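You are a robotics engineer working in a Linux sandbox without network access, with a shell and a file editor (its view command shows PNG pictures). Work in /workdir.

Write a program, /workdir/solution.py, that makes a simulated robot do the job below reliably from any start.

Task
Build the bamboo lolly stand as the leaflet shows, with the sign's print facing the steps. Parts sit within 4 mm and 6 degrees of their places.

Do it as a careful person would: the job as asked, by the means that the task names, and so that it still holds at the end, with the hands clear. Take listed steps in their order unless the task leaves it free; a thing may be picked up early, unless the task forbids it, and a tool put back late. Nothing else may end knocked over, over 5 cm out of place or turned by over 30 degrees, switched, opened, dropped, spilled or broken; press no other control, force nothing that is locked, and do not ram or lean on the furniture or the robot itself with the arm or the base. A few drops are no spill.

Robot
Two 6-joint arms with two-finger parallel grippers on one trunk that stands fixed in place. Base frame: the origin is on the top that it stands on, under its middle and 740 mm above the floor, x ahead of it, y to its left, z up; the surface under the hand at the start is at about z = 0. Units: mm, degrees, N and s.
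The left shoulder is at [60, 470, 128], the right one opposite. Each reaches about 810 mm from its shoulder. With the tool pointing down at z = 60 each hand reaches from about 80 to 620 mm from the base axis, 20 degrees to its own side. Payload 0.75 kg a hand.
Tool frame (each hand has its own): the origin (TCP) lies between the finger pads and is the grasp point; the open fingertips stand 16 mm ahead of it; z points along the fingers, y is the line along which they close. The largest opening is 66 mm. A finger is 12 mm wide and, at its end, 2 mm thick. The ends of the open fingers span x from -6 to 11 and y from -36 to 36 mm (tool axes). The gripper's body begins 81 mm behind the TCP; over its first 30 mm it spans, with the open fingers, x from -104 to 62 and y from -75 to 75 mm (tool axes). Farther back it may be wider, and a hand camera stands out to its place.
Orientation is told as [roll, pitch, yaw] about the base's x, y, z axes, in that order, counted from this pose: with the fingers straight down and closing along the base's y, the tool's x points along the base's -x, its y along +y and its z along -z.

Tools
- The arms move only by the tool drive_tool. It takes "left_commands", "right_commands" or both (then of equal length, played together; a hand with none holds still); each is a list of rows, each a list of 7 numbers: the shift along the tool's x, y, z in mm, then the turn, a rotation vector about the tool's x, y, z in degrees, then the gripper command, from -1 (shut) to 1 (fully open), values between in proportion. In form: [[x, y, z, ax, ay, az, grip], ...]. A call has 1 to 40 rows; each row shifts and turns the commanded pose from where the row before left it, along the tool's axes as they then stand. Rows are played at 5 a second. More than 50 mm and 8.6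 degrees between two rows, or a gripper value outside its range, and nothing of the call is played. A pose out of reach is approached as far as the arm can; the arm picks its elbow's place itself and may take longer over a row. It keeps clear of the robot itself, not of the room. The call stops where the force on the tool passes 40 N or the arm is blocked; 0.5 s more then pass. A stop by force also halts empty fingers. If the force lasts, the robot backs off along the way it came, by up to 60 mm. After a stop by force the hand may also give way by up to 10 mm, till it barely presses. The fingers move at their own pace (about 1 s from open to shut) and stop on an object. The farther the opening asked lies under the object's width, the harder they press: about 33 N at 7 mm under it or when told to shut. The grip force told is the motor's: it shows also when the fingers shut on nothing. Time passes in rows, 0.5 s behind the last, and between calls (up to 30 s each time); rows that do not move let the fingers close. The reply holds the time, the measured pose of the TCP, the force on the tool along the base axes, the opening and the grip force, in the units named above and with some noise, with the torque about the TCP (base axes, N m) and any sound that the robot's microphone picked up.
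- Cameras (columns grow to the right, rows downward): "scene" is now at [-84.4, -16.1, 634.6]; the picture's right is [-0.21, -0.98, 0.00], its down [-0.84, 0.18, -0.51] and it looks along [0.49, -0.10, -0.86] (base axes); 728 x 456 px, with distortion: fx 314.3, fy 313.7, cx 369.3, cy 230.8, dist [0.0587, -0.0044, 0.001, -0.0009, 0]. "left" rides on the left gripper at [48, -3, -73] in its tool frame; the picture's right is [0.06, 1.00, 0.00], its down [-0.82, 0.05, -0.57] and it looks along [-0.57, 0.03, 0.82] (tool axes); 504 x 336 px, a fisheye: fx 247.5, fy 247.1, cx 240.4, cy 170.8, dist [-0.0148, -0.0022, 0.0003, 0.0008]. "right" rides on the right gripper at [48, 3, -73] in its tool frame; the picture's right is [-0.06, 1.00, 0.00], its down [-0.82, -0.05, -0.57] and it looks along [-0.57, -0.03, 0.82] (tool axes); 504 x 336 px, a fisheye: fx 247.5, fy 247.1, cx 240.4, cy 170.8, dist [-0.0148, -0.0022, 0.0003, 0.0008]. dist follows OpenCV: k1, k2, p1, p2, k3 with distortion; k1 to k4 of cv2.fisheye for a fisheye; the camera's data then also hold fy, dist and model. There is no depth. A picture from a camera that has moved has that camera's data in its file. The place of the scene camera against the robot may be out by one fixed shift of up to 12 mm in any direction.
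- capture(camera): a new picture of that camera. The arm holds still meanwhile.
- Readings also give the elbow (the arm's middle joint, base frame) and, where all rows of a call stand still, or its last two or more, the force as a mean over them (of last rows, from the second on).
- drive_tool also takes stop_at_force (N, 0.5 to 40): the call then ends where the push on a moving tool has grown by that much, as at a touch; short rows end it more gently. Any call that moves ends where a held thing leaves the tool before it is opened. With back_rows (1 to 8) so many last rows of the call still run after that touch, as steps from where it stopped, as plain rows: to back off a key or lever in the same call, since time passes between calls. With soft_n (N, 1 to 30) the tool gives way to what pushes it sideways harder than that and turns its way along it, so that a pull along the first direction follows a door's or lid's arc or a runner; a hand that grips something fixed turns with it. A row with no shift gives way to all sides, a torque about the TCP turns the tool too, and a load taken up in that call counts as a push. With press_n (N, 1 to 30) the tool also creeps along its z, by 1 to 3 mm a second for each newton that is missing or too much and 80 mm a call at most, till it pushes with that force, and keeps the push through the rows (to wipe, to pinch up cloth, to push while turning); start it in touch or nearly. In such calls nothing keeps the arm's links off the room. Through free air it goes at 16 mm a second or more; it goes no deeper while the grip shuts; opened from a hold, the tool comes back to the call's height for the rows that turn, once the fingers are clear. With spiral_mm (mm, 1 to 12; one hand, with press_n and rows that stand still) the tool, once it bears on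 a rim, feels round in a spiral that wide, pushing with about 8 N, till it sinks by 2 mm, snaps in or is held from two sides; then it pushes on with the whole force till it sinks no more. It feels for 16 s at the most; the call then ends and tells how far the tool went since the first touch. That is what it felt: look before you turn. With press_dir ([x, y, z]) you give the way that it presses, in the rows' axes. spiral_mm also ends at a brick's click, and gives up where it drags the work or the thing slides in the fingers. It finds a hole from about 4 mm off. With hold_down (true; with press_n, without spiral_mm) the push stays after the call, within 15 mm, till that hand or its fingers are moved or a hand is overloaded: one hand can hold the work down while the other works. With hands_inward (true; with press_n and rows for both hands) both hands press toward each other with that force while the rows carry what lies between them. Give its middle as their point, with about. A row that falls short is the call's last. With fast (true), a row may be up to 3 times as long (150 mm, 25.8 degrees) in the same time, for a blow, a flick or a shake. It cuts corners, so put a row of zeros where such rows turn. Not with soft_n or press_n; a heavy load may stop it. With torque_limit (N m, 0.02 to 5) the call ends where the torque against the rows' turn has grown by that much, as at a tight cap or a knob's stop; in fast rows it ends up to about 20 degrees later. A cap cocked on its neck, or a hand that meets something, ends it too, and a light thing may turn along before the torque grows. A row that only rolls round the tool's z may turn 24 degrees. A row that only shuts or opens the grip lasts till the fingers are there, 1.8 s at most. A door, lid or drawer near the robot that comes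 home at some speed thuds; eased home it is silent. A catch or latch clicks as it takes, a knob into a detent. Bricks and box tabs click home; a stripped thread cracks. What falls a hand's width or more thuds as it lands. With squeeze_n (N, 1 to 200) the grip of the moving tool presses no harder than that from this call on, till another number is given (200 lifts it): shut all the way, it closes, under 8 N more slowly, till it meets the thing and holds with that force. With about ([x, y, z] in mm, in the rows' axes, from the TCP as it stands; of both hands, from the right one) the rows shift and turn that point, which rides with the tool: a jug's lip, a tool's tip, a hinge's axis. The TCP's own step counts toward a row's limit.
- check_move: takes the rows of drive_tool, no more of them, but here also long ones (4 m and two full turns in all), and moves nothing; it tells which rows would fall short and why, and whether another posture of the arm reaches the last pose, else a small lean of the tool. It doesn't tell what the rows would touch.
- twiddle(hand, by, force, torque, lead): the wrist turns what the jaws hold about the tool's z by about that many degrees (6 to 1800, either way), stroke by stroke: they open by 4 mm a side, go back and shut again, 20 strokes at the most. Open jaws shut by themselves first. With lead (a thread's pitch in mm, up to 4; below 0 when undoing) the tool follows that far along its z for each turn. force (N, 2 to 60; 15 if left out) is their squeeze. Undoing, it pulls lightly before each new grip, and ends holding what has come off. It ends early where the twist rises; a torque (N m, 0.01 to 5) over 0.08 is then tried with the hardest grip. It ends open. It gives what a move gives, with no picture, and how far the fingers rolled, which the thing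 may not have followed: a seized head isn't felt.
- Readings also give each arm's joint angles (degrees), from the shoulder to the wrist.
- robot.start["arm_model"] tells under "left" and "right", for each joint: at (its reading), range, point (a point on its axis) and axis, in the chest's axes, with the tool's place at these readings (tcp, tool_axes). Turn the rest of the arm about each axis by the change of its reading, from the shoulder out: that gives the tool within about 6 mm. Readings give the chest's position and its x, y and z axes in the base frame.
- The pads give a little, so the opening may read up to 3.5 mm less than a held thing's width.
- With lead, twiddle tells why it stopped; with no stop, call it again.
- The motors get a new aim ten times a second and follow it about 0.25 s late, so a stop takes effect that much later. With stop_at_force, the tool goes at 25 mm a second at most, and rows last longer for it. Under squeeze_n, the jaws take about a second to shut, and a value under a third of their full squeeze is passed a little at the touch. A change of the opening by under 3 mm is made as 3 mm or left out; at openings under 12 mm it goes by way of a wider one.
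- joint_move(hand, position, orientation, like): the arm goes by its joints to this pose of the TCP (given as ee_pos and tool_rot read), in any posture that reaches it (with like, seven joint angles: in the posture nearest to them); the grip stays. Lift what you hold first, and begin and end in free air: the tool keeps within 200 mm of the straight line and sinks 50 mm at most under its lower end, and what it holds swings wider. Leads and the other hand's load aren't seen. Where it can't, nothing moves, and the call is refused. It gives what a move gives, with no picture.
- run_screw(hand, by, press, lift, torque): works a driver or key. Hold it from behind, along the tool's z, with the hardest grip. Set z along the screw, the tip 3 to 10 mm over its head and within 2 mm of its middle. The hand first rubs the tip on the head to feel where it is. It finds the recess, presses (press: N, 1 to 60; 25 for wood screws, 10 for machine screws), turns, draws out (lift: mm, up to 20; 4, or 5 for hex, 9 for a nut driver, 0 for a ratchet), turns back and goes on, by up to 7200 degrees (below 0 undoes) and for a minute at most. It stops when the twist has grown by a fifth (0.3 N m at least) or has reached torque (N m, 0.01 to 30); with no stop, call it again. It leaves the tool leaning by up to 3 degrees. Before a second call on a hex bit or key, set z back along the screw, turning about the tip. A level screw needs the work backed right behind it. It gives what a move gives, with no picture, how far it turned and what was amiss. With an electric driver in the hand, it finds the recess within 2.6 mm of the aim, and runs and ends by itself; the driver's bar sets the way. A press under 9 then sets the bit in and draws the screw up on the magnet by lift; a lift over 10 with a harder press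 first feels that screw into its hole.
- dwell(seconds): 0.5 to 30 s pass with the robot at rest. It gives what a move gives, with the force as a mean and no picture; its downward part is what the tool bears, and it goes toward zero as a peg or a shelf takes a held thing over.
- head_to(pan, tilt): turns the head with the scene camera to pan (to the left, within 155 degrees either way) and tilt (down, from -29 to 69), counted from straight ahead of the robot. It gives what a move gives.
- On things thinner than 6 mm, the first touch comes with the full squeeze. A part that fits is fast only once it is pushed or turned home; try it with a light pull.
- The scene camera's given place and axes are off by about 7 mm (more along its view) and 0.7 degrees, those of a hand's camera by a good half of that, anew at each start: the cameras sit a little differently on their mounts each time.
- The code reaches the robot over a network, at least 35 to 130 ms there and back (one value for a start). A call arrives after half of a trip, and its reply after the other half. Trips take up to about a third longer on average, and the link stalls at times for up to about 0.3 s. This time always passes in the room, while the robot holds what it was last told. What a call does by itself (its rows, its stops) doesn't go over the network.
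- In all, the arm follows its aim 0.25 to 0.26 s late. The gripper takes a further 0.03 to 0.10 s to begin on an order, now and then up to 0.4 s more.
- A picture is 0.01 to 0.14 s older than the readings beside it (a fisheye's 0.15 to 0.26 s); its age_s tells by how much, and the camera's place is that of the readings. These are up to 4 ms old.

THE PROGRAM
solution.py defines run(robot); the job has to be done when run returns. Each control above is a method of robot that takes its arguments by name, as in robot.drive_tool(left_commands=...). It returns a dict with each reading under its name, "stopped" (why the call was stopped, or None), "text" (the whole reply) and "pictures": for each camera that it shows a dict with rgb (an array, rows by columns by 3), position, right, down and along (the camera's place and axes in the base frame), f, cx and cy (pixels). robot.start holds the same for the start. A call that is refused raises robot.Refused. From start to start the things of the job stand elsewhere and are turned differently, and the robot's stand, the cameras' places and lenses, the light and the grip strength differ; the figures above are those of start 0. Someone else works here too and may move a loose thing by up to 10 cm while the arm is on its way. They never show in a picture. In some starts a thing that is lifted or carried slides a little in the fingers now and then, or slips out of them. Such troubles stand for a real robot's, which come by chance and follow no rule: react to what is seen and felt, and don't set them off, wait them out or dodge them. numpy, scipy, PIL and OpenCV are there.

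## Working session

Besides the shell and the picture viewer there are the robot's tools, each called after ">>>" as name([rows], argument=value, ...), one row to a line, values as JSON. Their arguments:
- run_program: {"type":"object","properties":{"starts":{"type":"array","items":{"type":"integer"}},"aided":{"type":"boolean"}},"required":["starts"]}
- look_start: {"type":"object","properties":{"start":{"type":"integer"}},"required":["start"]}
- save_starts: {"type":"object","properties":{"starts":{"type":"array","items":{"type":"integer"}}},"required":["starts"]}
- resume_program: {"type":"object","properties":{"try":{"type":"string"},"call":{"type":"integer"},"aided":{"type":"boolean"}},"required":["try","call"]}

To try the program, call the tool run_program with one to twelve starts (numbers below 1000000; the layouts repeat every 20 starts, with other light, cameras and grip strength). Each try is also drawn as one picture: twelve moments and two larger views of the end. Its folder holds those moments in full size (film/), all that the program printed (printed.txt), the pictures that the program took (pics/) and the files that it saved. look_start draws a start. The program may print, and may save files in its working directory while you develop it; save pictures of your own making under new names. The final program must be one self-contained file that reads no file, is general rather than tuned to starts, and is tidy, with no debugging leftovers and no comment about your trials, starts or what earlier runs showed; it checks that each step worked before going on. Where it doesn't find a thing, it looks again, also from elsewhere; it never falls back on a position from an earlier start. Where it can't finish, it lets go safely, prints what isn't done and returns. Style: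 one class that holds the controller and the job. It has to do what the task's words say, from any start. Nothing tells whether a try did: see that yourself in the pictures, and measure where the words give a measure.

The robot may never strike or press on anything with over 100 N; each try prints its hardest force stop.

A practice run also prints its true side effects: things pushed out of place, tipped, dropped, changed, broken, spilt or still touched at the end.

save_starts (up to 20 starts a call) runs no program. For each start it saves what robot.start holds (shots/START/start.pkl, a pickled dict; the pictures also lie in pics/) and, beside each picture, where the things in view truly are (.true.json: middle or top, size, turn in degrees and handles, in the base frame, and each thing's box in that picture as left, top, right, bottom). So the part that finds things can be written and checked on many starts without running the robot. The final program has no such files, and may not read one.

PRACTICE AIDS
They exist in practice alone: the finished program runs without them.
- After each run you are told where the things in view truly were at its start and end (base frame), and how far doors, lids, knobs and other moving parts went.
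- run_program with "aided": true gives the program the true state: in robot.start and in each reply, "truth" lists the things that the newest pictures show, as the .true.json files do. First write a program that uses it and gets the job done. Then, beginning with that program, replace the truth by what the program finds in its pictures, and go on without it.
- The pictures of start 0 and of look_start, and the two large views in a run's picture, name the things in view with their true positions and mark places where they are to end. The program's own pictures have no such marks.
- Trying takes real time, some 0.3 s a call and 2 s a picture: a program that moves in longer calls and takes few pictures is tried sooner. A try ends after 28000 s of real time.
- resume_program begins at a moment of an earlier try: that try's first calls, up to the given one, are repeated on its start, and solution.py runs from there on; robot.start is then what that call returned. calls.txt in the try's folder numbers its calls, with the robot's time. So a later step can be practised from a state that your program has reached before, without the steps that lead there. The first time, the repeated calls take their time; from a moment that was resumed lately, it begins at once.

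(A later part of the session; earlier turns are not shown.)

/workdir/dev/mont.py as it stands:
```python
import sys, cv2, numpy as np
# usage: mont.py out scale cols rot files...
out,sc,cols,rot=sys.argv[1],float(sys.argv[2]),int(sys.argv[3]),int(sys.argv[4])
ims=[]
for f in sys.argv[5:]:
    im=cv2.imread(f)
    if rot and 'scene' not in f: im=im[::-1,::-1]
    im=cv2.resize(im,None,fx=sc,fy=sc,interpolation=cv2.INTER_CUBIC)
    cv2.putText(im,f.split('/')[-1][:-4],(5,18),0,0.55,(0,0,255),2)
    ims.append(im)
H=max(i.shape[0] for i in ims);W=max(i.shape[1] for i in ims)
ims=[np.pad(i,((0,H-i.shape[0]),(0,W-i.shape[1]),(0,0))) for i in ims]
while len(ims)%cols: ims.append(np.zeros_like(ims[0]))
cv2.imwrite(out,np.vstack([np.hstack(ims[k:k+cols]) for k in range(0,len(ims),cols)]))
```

```bash
cd /workdir; cut -c1-170 runs/004_start0/printed.txt | head -75; ls runs/004_start0/pics/*.png | xargs -n1 basename | tr '\n' ' '
```

```text
left cmd [300. 350. 300.] [0 0 0] got [303.2, 347.0, 297.6] [-0.2, 0.4, 0.1] [6.9, -4.0, 5.2] None w 65.9 t 2.6
right cmd [ 300. -350.  300.] [0 0 0] got [300.9, -348.0, 299.1] [-0.2, 0.7, 0.0] [6.6, 2.9, 5.4] None w 65.9 t 4.4
right cmd [ 300. -100.  250.] [0 0 0] got [299.4, -103.0, 252.9] [0.1, -0.2, 0.0] [-5.6, -9.0, -6.2] None w 65.9 t 8.2
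right cmd [309.4 -57.  193.4] [ 0 25  0] got [309.2, -55.1, 196.4] [-0.2, 24.6, 0.2] [-10.7, -12.8, -5.6] None w 65.9 t 10.2
right cmd [339.3 -57.  135.8] [ 0 30  0] got [338.9, -57.8, 138.6] [-0.3, 29.7, 0.1] [-10.2, -12.0, -2.3] None w 65.9 t 12.1
right cmd [317.3 -76.9 132.1] [ 0 20 40] got [319.9, -77.0, 117.0] [-0.6, 21.9, 39.4] [11.2, 14.0, 2.3] None w 65.9 t 14.7
right cmd [321.  -58.4 134.4] [ 0 25 90] got [321.6, -59.3, 137.2] [-0.2, 25.2, 89.6] [-6.9, -15.0, -2.9] None w 65.9 t 17.6
right cmd [ 321.  -109.7  146.4] [ 0  5 90] got [320.6, -107.0, 134.8] [0.7, 6.6, 89.9] [6.3, 10.8, 0.7] None w 65.9 t 19.6
right cmd [ 273.6 -139.2  116.3] [  0 -10  60] got [274.6, -139.2, 109.2] [0.1, -8.9, 60.2] [5.5, 7.8, 0.1] None w 65.9 t 21.9
right cmd [231.8 -89.4 116.3] [  0 -10  20] got [231.6, -91.3, 118.0] [0.1, -10.6, 19.9] [-2.2, -6.9, -1.2] None w 65.9 t 24.5
right cmd [ 321.  -114.5   86.1] [ 0 30 90] got [320.6, -113.5, 87.4] [-0.2, 29.7, 89.8] [-6.4, -10.2, -1.8] None w 65.9 t 28.2
right cmd [ 314.4 -127.    76.1] [ 0 30  0] got [314.0, -127.0, 63.6] [-1.6, 31.0, -0.4] [7.0, 7.2, -2.0] None w 65.9 t 32.1
right cmd [351.2 -93.  147.8] [  0  15 130] got [352.4, -92.1, 132.7] [1.5, 15.6, 130.0] [8.2, 12.0, 1.4] None w 65.9 t 37.3
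right cmd [280.3 -33.5 147.8] [  0  15 -30] got [282.3, -34.2, 133.1] [-1.7, 15.0, -30.5] [8.4, 10.7, 0.6] None w 65.9 t 43.2
right cmd [ 300. -300.  250.] [0 0 0] got [300.9, -296.2, 244.4] [0.4, 0.5, -0.1] [6.3, 5.5, 2.6] None w 65.9 t 46.0
right cmd [ 344.6 -385.1  216.1] [ 0 25 10] got [341.1, -386.2, 216.2] [0.8, 24.4, 10.2] [-9.1, -0.7, -4.3] None w 65.9 t 48.0
right cmd [ 347.5 -381.   138.8] [ 0 30 10] got [348.0, -381.9, 141.5] [0.4, 29.4, 9.9] [0.1, -0.8, 2.6] None w 65.9 t 49.9
right cmd [ 303.3 -380.    69.1] [ 0 30 10] got [302.7, -378.5, 67.0] [0.3, 30.6, 9.9] [5.9, 1.3, 0.2] None w 65.9 t 51.8
right cmd [ 299.4 -393.   105.2] [  0 -10  10] got [298.9, -392.4, 101.8] [0.5, -9.3, 9.5] [7.7, 1.4, 1.0] None w 65.9 t 54.3
right cmd [ 309.  -338.6  105.2] [  0 -10 -30] got [306.4, -339.4, 105.9] [0.9, -10.0, -30.5] [-4.9, -4.1, -2.1] None w 65.9 t 56.8
right cmd [ 347.2 -312.3  140.7] [  0   5 -80] got [344.6, -312.3, 141.8] [0.4, 5.2, -79.8] [-5.1, -1.6, -1.6] None w 65.9 t 59.7
right cmd [ 354.7 -354.6  157. ] [  0  25 -80] got [356.2, -354.0, 153.2] [-0.5, 25.6, -80.5] [6.5, 1.3, -0.3] None w 65.9 t 61.7
right cmd [ 328.8 -415.   150.8] [ 0 15 50] got [328.3, -414.3, 145.4] [0.9, 15.4, 49.4] [8.6, 2.5, 0.4] None w 65.9 t 66.8
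right cmd [ 363.3 -403.4  157. ] [  0  25 100] got [361.9, -404.4, 158.9] [-0.4, 24.1, 98.8] [-3.4, -1.2, 1.3] None w 65.9 t 69.7
right cmd [ 370.8 -445.7  140.7] [  0   5 100] got [370.5, -443.9, 135.1] [0.8, 4.3, 99.9] [7.9, 1.6, 0.8] None w 65.9 t 71.6
right cmd [ 452. -360.  160.] [  0.   0. 101.] got [451.9, -362.5, 161.0] [-0.3, -0.6, 100.8] [-7.3, -2.0, -2.3] None w 65.9 t 74.2
right cmd [ 452. -360.  110.] [  0.   0. 101.] got [452.5, -361.7, 115.0] [-0.6, -0.6, 100.7] [1.0, -0.6, 2.5] None w 43.0 t 76.3
right cmd [ 452. -360.   70.] [  0.   0. 101.] got [452.5, -360.7, 75.4] [-0.6, -0.6, 100.7] [0.1, -0.2, 4.8] None w 43.0 t 78.4
right cmd [ 452. -360.   70.] [  0.   0. 101.] got [452.1, -360.7, 74.0] [-0.6, -0.6, 100.1] [2.5, -0.2, 8.4] None w 11.4 t 81.5
right cmd [ 452. -360.  200.] [  0.   0. 101.] got [451.4, -360.2, 182.9] [1.8, -0.4, 100.6] [1.9, 0.1, -4.9] None w 11.4 t 85.1
right cmd [330. -60. 200.] [0 0 0] got [330.7, -63.4, 200.9] [0.1, -0.1, -0.1] [-6.0, -9.3, -4.8] None w 11.4 t 89.8
left cmd [322.6 280.  268.8] [ 0 25  0] got [320.8, 283.3, 270.5] [-0.4, 24.6, -0.3] [-8.6, 4.7, -5.7] None w 65.9 t 92.1
left cmd [263.3 280.  191.1] [0 5 0] got [265.3, 280.0, 189.7] [0.0, 5.5, -0.2] [7.2, -3.9, 2.8] None w 65.9 t 94.3
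left cmd [281.5 329.9 191.1] [  0   5 -40] got [283.0, 327.2, 190.1] [-0.5, 5.2, -40.0] [7.1, -4.7, 1.0] None w 65.9 t 96.9
left cmd [341.  357.7 191.1] [  0   5 -90] got [338.1, 358.7, 192.0] [-0.2, 4.3, -89.9] [-5.3, 1.1, -2.3] None w 65.9 t 99.8
left cmd [341.  445.5 124.6] [  0 -25 -90] got [342.5, 444.4, 128.7] [0.7, -25.7, -90.4] [0.9, -0.4, 3.0] None w 65.9 t 102.1
left cmd [311.  408.1  86.3] [  0 -35 -90] got [312.9, 406.2, 89.3] [1.3, -35.8, -91.0] [1.3, 0.6, 3.4] None w 65.9 t 104.1
left cmd [259.7 418.9 105.8] [  0 -30 -60] got [260.3, 417.9, 104.6] [-0.7, -31.1, -60.0] [6.6, 3.0, 1.5] None w 65.9 t 106.4
left cmd [341.  309.9 219.6] [  0  25 -90] got [338.7, 311.5, 222.5] [0.2, 24.4, -89.6] [-6.3, 6.9, -4.4] None w 65.9 t 109.5
left cmd [397.3 347.1 208.4] [   0    5 -130] got [397.4, 346.8, 203.7] [-0.3, 4.3, -130.1] [3.6, -1.7, 0.8] None w 65.9 t 112.2
left cmd [277.7 333.1 199.7] [  0   5 -40] got [279.4, 332.6, 197.6] [-0.3, 5.0, -40.4] [6.9, -4.3, 2.5] None w 65.9 t 116.2
left cmd [277.7 226.9 199.7] [ 0  5 40] got [275.6, 230.3, 201.3] [-0.3, 5.2, 39.7] [-4.4, 4.9, -3.0] None w 65.9 t 119.9
left cmd [330. 250. 260.] [  0   0 -90] got [326.2, 250.8, 262.0] [0.3, -0.4, -90.1] [-5.5, 4.7, -6.5] None w 65.9 t 124.4
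left cmd [330. 120. 260.] [  0   0 -90] got [328.2, 122.7, 263.0] [0.3, -0.3, -90.3] [-6.6, 9.5, -6.3] None w 65.9 t 126.1
left cmd [330.   74.4 207. ] [  0 -35 -90] got [330.0, 72.4, 198.4] [-0.8, -34.1, -90.0] [6.6, -8.8, 2.3] None w 65.9 t 128.3
left cmd [330.    1.9 168.8] [  0 -45 -90] got [327.1, 6.1, 171.2] [0.2, -44.8, -90.3] [-4.4, 6.7, 1.0] None w 65.9 t 130.3
left cmd [240.  -17.5 157.9] [  0 -55 -90] got [241.9, -18.7, 147.5] [-0.4, -53.8, -90.1] [4.8, -8.1, -1.2] None w 65.9 t 132.4
left cmd [400.  -17.5 157.9] [  0 -55 -90] got [396.7, -16.5, 161.3] [0.5, -55.0, -90.9] [-9.4, 6.6, -1.5] None w 65.9 t 134.9
left cmd [330. 120. 260.] [  0   0 -90] got [330.6, 119.6, 252.5] [-0.5, 0.5, -90.1] [-2.1, 3.7, -5.7] None w 65.9 t 137.3
left cmd [300. 150. 260.] [  0   0 -60] got [302.8, 147.4, 252.5] [-0.2, 1.0, -60.2] [7.2, -8.9, 4.8] None w 65.9 t 138.9
    140.5 [302.2, 148.2, 252.4] [-0.2, 1.0, -60.1] [6.8, -9.0, 5.3]
    143.1 [301.9, 148.4, 252.5] [-0.2, 1.0, -60.1] [5.6, -7.6, 4.1]
    147.8 [301.4, 148.9, 252.8] [-0.2, 0.9, -60.1] [3.8, -6.1, 2.4]
left cmd [302. 150. 260.] [  0   0 -60] got [301.8, 149.1, 253.0] [-0.2, 0.9, -60.0] [1.5, -2.0, -0.7] None w 65.9 t 148.6
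    150.2 [301.8, 149.1, 253.4] [-0.2, 0.8, -60.0] [0.3, -0.9, -2.5]
    152.8 [302.0, 149.2, 254.0] [-0.2, 0.7, -60.0] [0.9, -1.9, -1.3]
    157.4 [302.0, 149.0, 255.0] [-0.2, 0.6, -60.0] [1.1, -1.2, -1.0]
left cmd [304. 150. 260.] [  0   0 -60] got [302.7, 149.2, 255.2] [-0.2, 0.5, -60.0] [-3.5, 3.4, -4.7] None w 65.9 t 158.2
    159.8 [302.8, 149.1, 255.7] [-0.2, 0.5, -59.9] [-1.1, 1.9, -3.8]
    162.4 [303.0, 149.2, 256.3] [-0.2, 0.4, -59.9] [-1.1, 0.2, -2.4]
    167.0 [303.2, 149.0, 257.3] [-0.2, 0.2, -59.9] [-1.2, 1.1, -2.0]
left cmd [306. 150. 260.] [  0   0 -60] got [304.4, 149.7, 258.7] [-0.2, 0.1, -60.0] [-4.9, 5.6, -5.4] None w 65.9 t 167.8
    169.4 [304.6, 149.6, 259.2] [-0.2, 0.0, -60.0] [-4.1, 4.6, -5.6]
    172.0 [304.9, 149.7, 259.6] [-0.1, -0.1, -60.0] [-3.1, 4.2, -3.5]
    176.6 [305.1, 149.7, 260.1] [-0.1, -0.1, -59.9] [-1.1, 0.9, -0.8]
left cmd [304. 150. 260.] [  0   0 -60] got [305.1, 149.7, 260.0] [-0.1, -0.1, -59.9] [1.8, -3.6, 2.9] None w 65.9 t 177.5
    179.1 [305.0, 149.7, 259.9] [-0.2, -0.1, -59.9] [2.6, -2.7, 1.3]
    181.7 [304.7, 149.8, 259.7] [-0.2, 0.0, -60.0] [2.3, -3.9, 2.4]
    186.3 [304.4, 149.9, 259.5] [-0.2, 0.0, -60.0] [2.4, -0.9, 1.8]
left cmd [302. 150. 260.] [  0   0 -60] got [303.7, 149.6, 259.5] [-0.2, 0.0, -60.1] [5.0, -5.3, 3.6] None w 65.9 t 187.1
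    188.7 [303.1, 148.8, 259.2] [-0.1, 0.1, -60.1] [5.0, -6.2, 4.4]
    191.3 [302.8, 149.0, 258.9] [-0.1, 0.1, -60.1] [2.7, -4.5, 2.7]
    195.9 [302.5, 149.5, 258.7] [-0.1, 0.1, -60.1] [3.2, -2.8, 1.9]
left cmd [300. 150. 260.] [  0   0 -60] got [302.0, 149.7, 257.0] [-0.1, 0.3, -60.1] [6.5, -6.7, 6.3] None w 65.9 t 196.8
    198.4 [301.8, 149.8, 256.9] [-0.1, 0.3, -60.1] [4.8, -5.7, 4.3]
000_left.png 000_right.png 000_scene.png 005_scene.png 008_right.png 011_right.png 013_right.png 016_right.png 018_right.png 020_right.png 023_right.png 025_right.png 028_right.png 031_right.png 034_right.png 037_right.png 040_right.png 042_right.png 044_right.png 047_right.png 049_right.png 051_right.png 054_right.png 056_right.png 058_right.png 061_right.png 063_right.png 065_right.png 068_right.png 070_right.png 073_right.png 074_scene.png 076_left.png 078_left.png 081_left.png 083_left.png 086_left.png 088_left.png 090_left.png 093_left.png 095_left.png 098_left.png 100_left.png 105_left.png 107_left.png 110_left.png 112_left.png 179_left.png 181_left.png 183_left.png 185_left.png 187_left.png 
```

```bash
cd /workdir; P=runs/004_start0/pics; python3 dev/mont.py dev/m1.png 1.05 3 1 $P/061_right.png $P/063_right.png $P/065_right.png $P/068_right.png $P/070_right.png $P/073_right.png $P/105_left.png $P/107_left.png $P/110_left.png $P/112_left.png $P/088_left.png $P/187_left.png
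```

```text
(no output)
```

View /workdir/dev/m1.png

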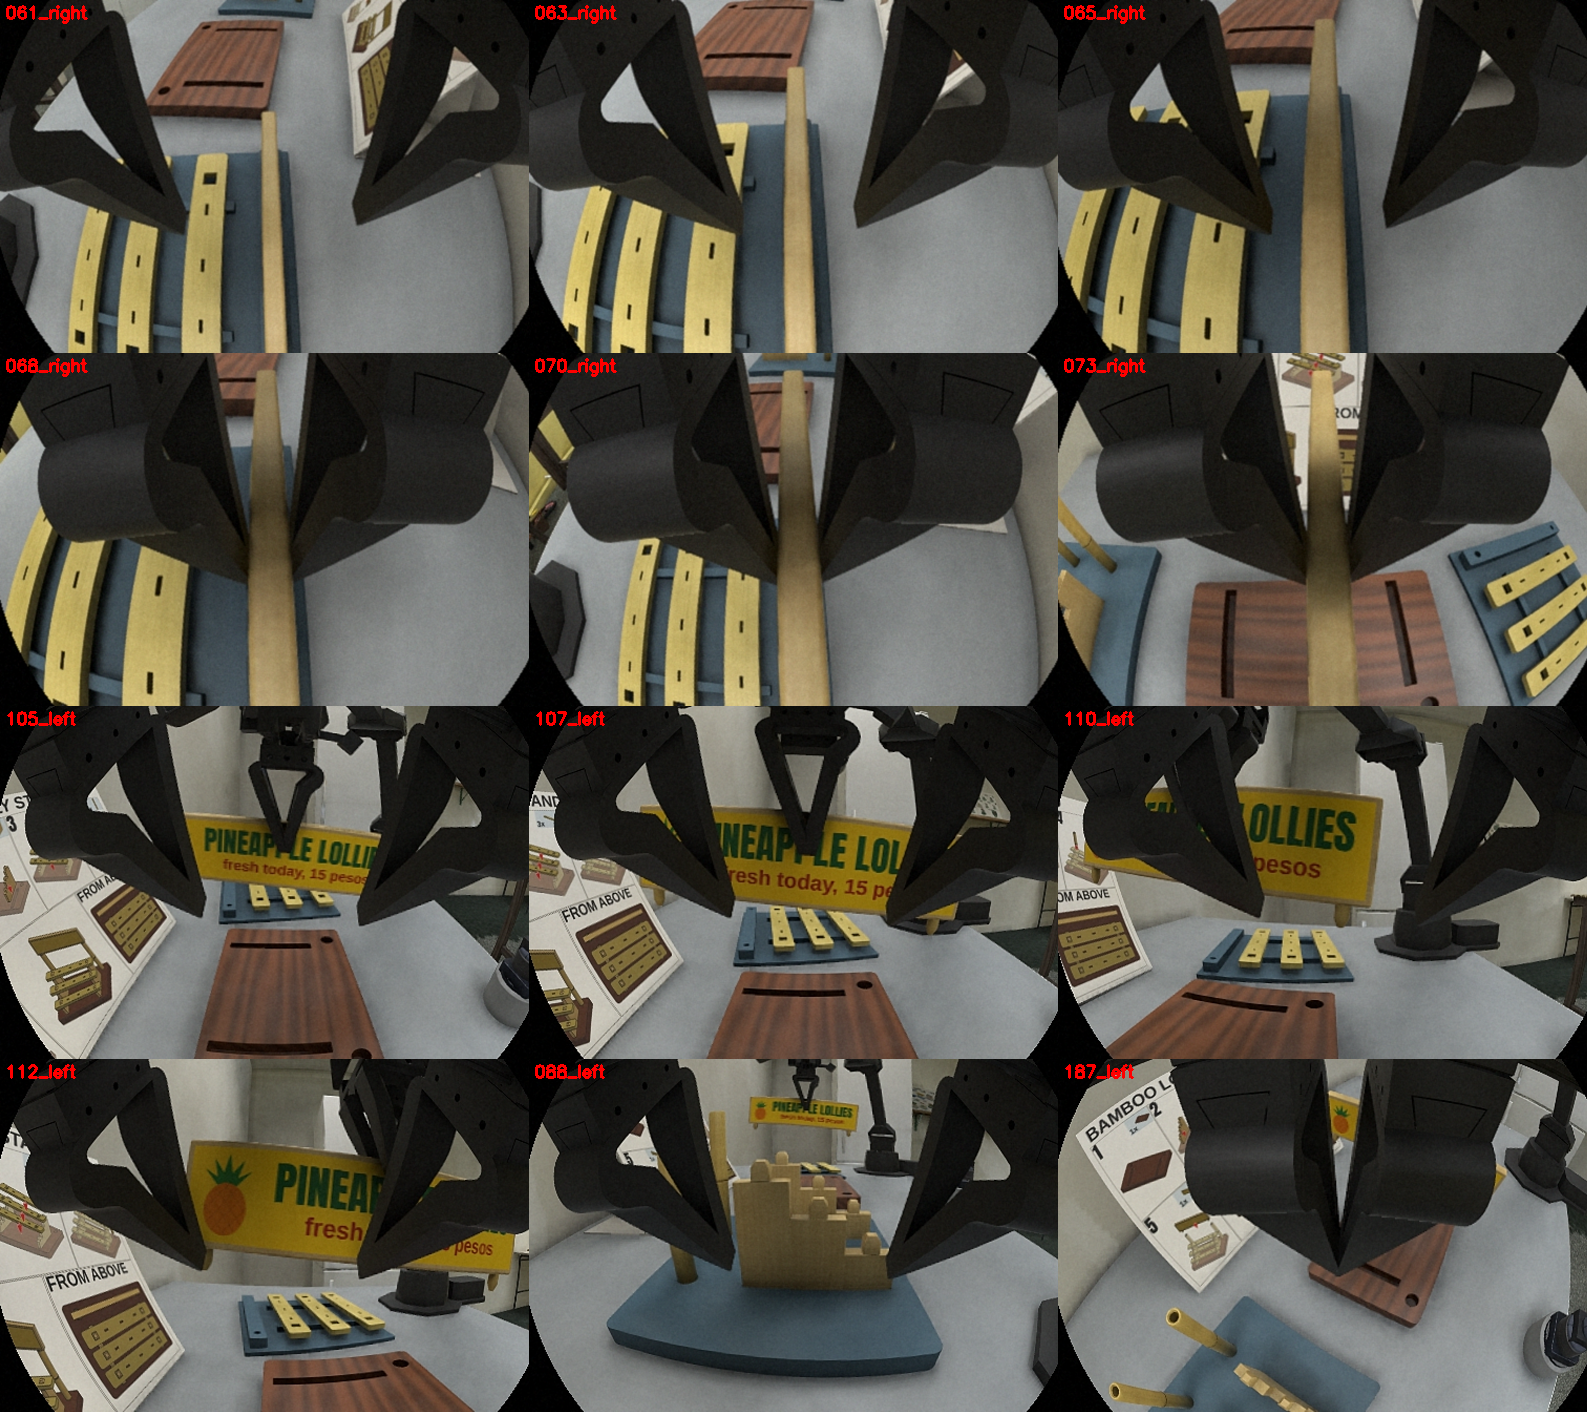

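```bash
cd /workdir
cat > dev/vis0.py <<'E'
import numpy as np, cv2, pickle, json
from scipy.spatial import ConvexHull
from scipy.spatial.transform import Rotation as Rot
TABLE,WOOD,BLUE,CANE,HOLE,HAND,ANY=range(7)
def pose(p=(0,0,0),yaw=0):
    T=np.eye(4);T[:3,:3]=Rot.from_euler('z',yaw,degrees=True).as_matrix();T[:3,3]=p;return T
def twist(v):
    T=np.eye(4);T[:3,:3]=Rot.from_rotvec(np.radians(v[3:])).as_matrix();T[:3,3]=v[:3];return T
def untwist(T): return np.r_[T[:3,3],Rot.from_matrix(T[:3,:3]).as_rotvec(degrees=True)]
def app(T,P): return P@T[:3,:3].T+T[:3,3]
inv=np.linalg.inv
def campose(p):
    T=np.eye(4);T[:3,:3]=Rot.from_matrix(np.c_[p['right'],p['down'],p['along']]).as_matrix();T[:3,3]=p['position'];return T
def project(p,P):
    x,y,z=P[...,0],P[...,1],P[...,2];k=p['dist']
    if p['model']=='fisheye':
        r=np.hypot(x,y)+1e-9;t=np.arctan2(r,z);t2=np.minimum(t*t,2.5)
        s=t*(1+t2*(k[0]+t2*(k[1]+t2*(k[2]+t2*k[3]))))/r;u,v=x*s,y*s
    else:
        z=np.maximum(z,1);x=x/z;y=y/z;r2=np.minimum(x*x+y*y,4);s=1+r2*(k[0]+r2*(k[1]+r2*k[4]))
        u=x*s+2*k[2]*x*y+k[3]*(r2+2*x*x);v=y*s+k[2]*(r2+2*y*y)+2*k[3]*x*y
    return np.stack([p['f']*u+p['cx'],p['fy']*v+p['cy']],-1)
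def rays(p,uv):
    K=np.array([[p['f'],0,p['cx']],[0,p['fy'],p['cy']],[0,0,1]]);k=p['dist']
    if p['model']=='fisheye':
        x=(uv[:,0]-p['cx'])/p['f'];y=(uv[:,1]-p['cy'])/p['fy'];d=np.hypot(x,y)+1e-9;t=d.copy()
        for _ in range(5):
            t2=t*t;t=d/(1+t2*(k[0]+t2*(k[1]+t2*(k[2]+t2*k[3]))))
        return np.c_[x*np.sin(t)/d,y*np.sin(t)/d,np.cos(t)]
    q=cv2.undistortPoints(uv[:,None].astype(float),K,np.array(k))[:,0];q=np.c_[q,np.ones(len(q))]
    return q/np.linalg.norm(q,axis=1)[:,None]
def load(run):
    log=pickle.load(open(f'/workdir/runs/{run}/log.pkl','rb'));out=[];last=log[0][2]
    for i,(n,kw,o) in enumerate(log):
        if 'left_ee_pos' in o: last=o
        if n=='capture':
            c=kw['camera'];p=dict(o['pictures'][c]);p['cam']=c;p['read']=last;p['i']=i;p['cmd']=kw.get('cmd');p['truth']=o.get('truth');out.append(p)
    return log,out
def rectify(p,T,xr,yr,res=0.25):
    # T: plane frame in camera frame
    X,Y=np.meshgrid(np.arange(xr[0],xr[1],res),np.arange(yr[1],yr[0],-res))
    uv=project(p,app(T,np.stack([X,Y,0*X],-1))).astype(np.float32)
    return cv2.remap(p['rgb'],uv[...,0],uv[...,1],cv2.INTER_CUBIC)
E
cat > dev/t1.py <<'E'
from vis0 import *
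log,P=load('004_start0')
print([(k,p['i'],p['cam']) for k,p in enumerate(P)])
print(log[5][2]['taken'], log[5][2]['text'])
E
cd dev; python3 t1.py; cd ..; P=runs/004_start0/pics; python3 dev/mont.py dev/m1.png 1.55 2 0 $P/011_right.png $P/018_right.png $P/086_left.png $P/090_left.png
```

```text
[(0, 4, 'scene'), (1, 7, 'right'), (2, 9, 'right'), (3, 11, 'right'), (4, 13, 'right'), (5, 15, 'right'), (6, 17, 'right'), (7, 19, 'right'), (8, 21, 'right'), (9, 23, 'right'), (10, 25, 'right'), (11, 27, 'right'), (12, 30, 'right'), (13, 32, 'right'), (14, 34, 'right'), (15, 36, 'right'), (16, 38, 'right'), (17, 40, 'right'), (18, 42, 'right'), (19, 44, 'right'), (20, 46, 'right'), (21, 48, 'right'), (22, 50, 'right'), (23, 52, 'right'), (24, 54, 'right'), (25, 56, 'right'), (26, 58, 'right'), (27, 60, 'right'), (28, 61, 'scene'), (29, 63, 'left'), (30, 65, 'left'), (31, 67, 'left'), (32, 69, 'left'), (33, 71, 'left'), (34, 73, 'left'), (35, 75, 'left'), (36, 77, 'left'), (37, 79, 'left'), (38, 81, 'left'), (39, 83, 'left'), (40, 87, 'left'), (41, 89, 'left'), (42, 91, 'left'), (43, 93, 'left'), (44, 148, 'left'), (45, 150, 'left'), (46, 152, 'left'), (47, 154, 'left'), (48, 156, 'left')]Traceback (most recent call last):
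  File "/workdir/dev/t1.py", line 4, in <module>
    print(log[5][2]['taken'], log[5][2]['text'])
          ~~~~~~~~~^^^^^^^^^
KeyError: 'taken'
```

View /workdir/dev/m1.png

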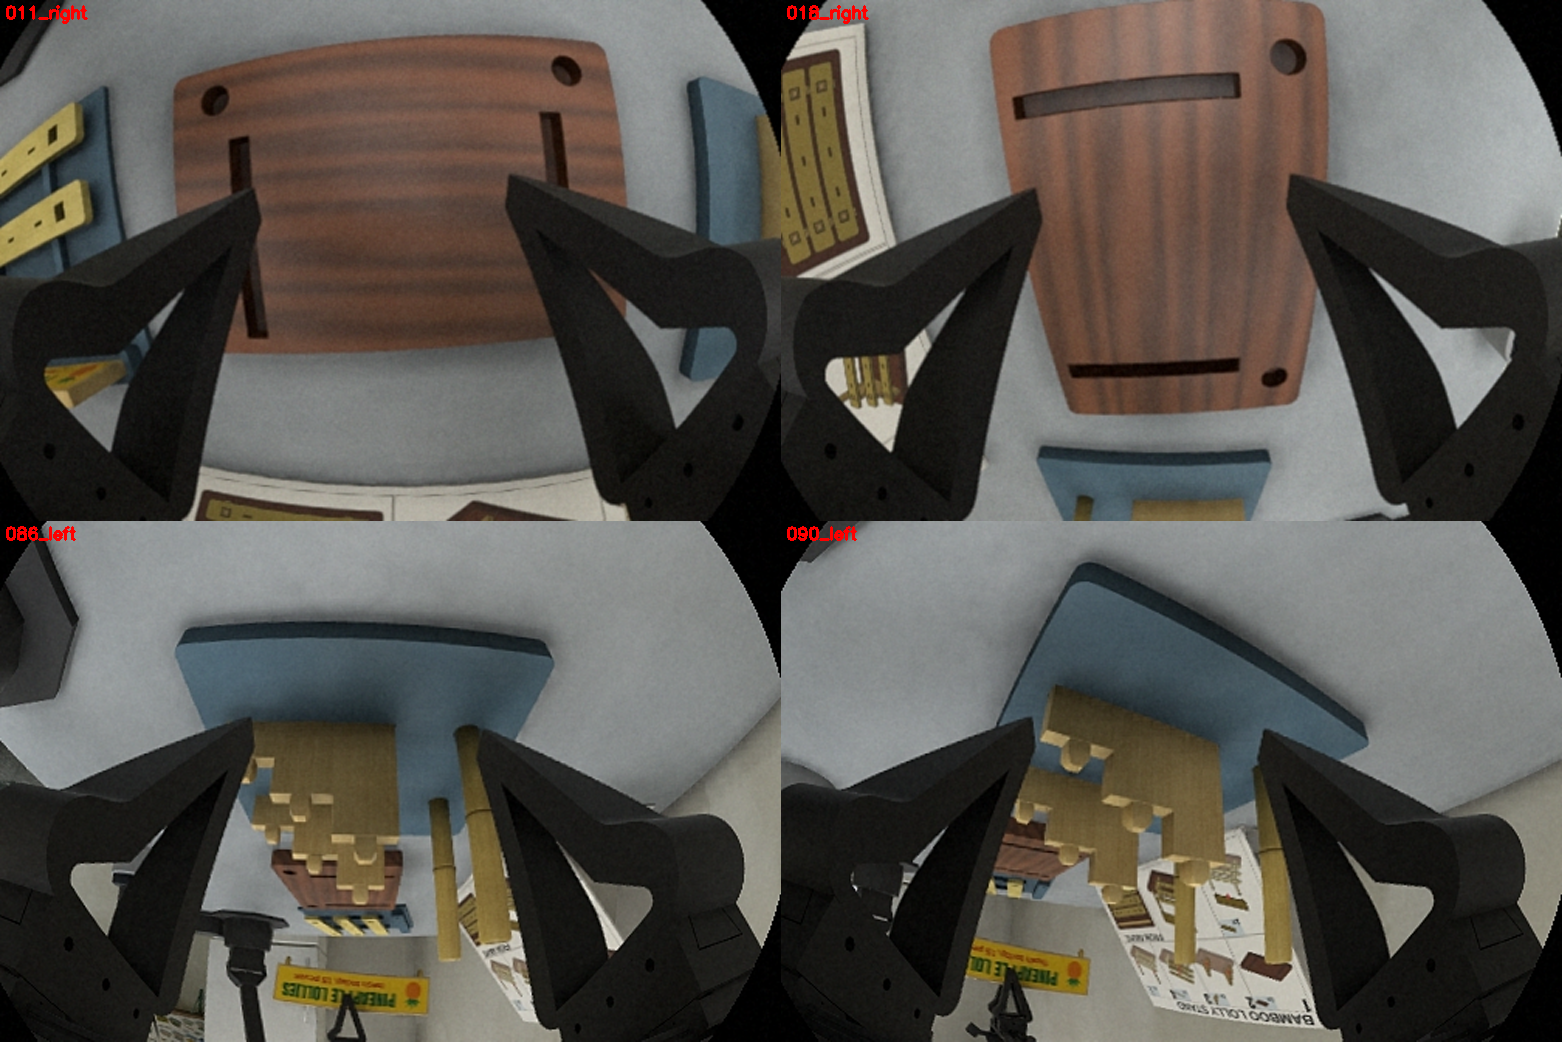

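```bash
cd /workdir/dev; cat > t2.py <<'E'
from vis0 import *
import pickle
def chrom(c):
    c=np.asarray(c,float)+4; return np.log(c[...,0]/c[...,1]),np.log(c[...,2]/c[...,1]),c.mean(-1)
tiles=[]
for s in range(20):
    st=pickle.load(open(f'../shots/{s}/start.pkl','rb'))
    line=f'{s:2d} '
    for cam in('scene','left','right'):
        p=st['pictures'][cam]; im=cv2.GaussianBlur(p['rgb'].astype(np.float32),(0,0),1)
        a,b,v=chrom(im)
        m=(v>0.5*np.percentile(v,90))&(abs(a)<0.15)&(abs(b)<0.18)
        line+=f' | {cam[0]} f={p["f"]:.0f} cx={p["cx"]:.0f},{p["cy"]:.0f} grey {np.median(a[m]):.2f} {np.median(b[m]):.2f} {np.median(v[m]):.0f} n={np.median(abs(p["rgb"]-im)[m]):.1f}'
        if cam=='left' and s<12: tiles.append(p['rgb'][::2,::2,::-1])
        if cam=='right' and s<12: tiles.append(p['rgb'][::2,::2,::-1])
    print(line)
cv2.imwrite('m1.png',np.vstack([np.hstack(tiles[k:k+6]) for k in range(0,24,6)]))
E
python3 t2.py
```

```text
 0  | s f=314 cx=369,231 grey 0.03 -0.02 139 n=0.7 | l f=248 cx=240,171 grey -0.02 -0.01 138 n=1.3 | r f=248 cx=240,171 grey -0.01 -0.02 150 n=1.5
 1  | s f=318 cx=369,231 grey -0.03 0.03 147 n=0.7 | l f=248 cx=240,171 grey 0.03 -0.05 154 n=0.7 | r f=248 cx=240,171 grey 0.02 -0.02 128 n=0.6
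 2  | s f=371 cx=369,231 grey -0.04 0.03 129 n=0.8 | l f=248 cx=240,171 grey -0.03 -0.02 143 n=0.8 | r f=248 cx=240,171 grey 0.00 -0.02 140 n=1.7
 3  | s f=372 cx=369,231 grey 0.03 -0.04 146 n=0.9 | l f=248 cx=240,171 grey 0.01 -0.03 139 n=0.8 | r f=248 cx=240,171 grey 0.03 -0.06 146 n=0.9
 4  | s f=304 cx=369,231 grey 0.00 -0.03 143 n=1.1 | l f=248 cx=240,171 grey 0.02 -0.07 151 n=1.3 | r f=248 cx=240,171 grey -0.04 -0.00 159 n=0.7
 5  | s f=373 cx=369,231 grey -0.02 0.01 168 n=0.6 | l f=248 cx=240,171 grey 0.01 -0.01 118 n=1.2 | r f=248 cx=240,171 grey -0.04 -0.00 167 n=1.2
 6  | s f=334 cx=369,231 grey -0.04 -0.02 170 n=0.8 | l f=248 cx=240,171 grey -0.04 -0.03 184 n=0.9 | r f=248 cx=240,171 grey -0.01 -0.03 159 n=0.6
 7  | s f=372 cx=369,231 grey -0.08 0.06 185 n=1.1 | l f=248 cx=240,171 grey -0.00 0.00 214 n=1.5 | r f=248 cx=240,171 grey -0.05 0.03 169 n=0.8
 8  | s f=286 cx=369,231 grey -0.02 -0.04 179 n=1.0 | l f=248 cx=240,171 grey 0.04 -0.05 160 n=0.5 | r f=248 cx=240,171 grey 0.01 -0.04 168 n=1.1
 9  | s f=312 cx=369,231 grey -0.08 0.01 145 n=0.9 | l f=248 cx=240,171 grey -0.09 0.01 134 n=0.7 | r f=248 cx=240,171 grey -0.08 0.00 156 n=1.4
10  | s f=320 cx=369,231 grey -0.05 0.03 148 n=0.7 | l f=248 cx=240,171 grey 0.02 -0.04 185 n=0.6 | r f=248 cx=240,171 grey 0.01 -0.01 143 n=0.7
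11  | s f=336 cx=369,231 grey 0.04 -0.03 173 n=1.0 | l f=248 cx=240,171 grey 0.05 -0.02 169 n=0.5 | r f=248 cx=240,171 grey 0.00 -0.01 189 n=1.1
12  | s f=276 cx=369,231 grey 0.04 -0.14 137 n=0.6 | l f=248 cx=240,171 grey 0.08 -0.09 139 n=0.8 | r f=248 cx=240,171 grey 0.06 -0.09 161 n=0.9
13  | s f=373 cx=369,231 grey 0.02 -0.07 187 n=0.7 | l f=248 cx=240,171 grey 0.05 -0.08 168 n=0.9 | r f=248 cx=240,171 grey 0.05 -0.08 187 n=0.8
14  | s f=271 cx=369,231 grey -0.06 -0.00 129 n=0.9 | l f=248 cx=240,171 grey -0.02 -0.03 146 n=0.8 | r f=248 cx=240,171 grey -0.02 -0.02 149 n=1.1
15  | s f=281 cx=369,231 grey 0.04 -0.14 176 n=0.6 | l f=248 cx=240,171 grey 0.03 -0.10 158 n=1.4 | r f=248 cx=240,171 grey 0.03 -0.08 159 n=0.6
16  | s f=327 cx=369,231 grey -0.01 -0.05 151 n=0.7 | l f=248 cx=240,171 grey -0.01 -0.06 148 n=1.0 | r f=248 cx=240,171 grey -0.04 -0.04 136 n=1.0
17  | s f=355 cx=369,231 grey -0.04 0.04 142 n=1.0 | l f=248 cx=240,171 grey -0.00 0.01 133 n=0.6 | r f=248 cx=240,171 grey -0.04 0.04 145 n=1.0
18  | s f=366 cx=369,231 grey 0.00 -0.06 144 n=1.3 | l f=248 cx=240,171 grey 0.04 -0.08 150 n=0.8 | r f=248 cx=240,171 grey 0.04 -0.09 152 n=0.9
19  | s f=336 cx=369,231 grey -0.02 -0.01 162 n=0.8 | l f=248 cx=240,171 grey -0.09 0.02 167 n=1.1 | r f=248 cx=240,171 grey -0.08 0.01 168 n=0.7
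```

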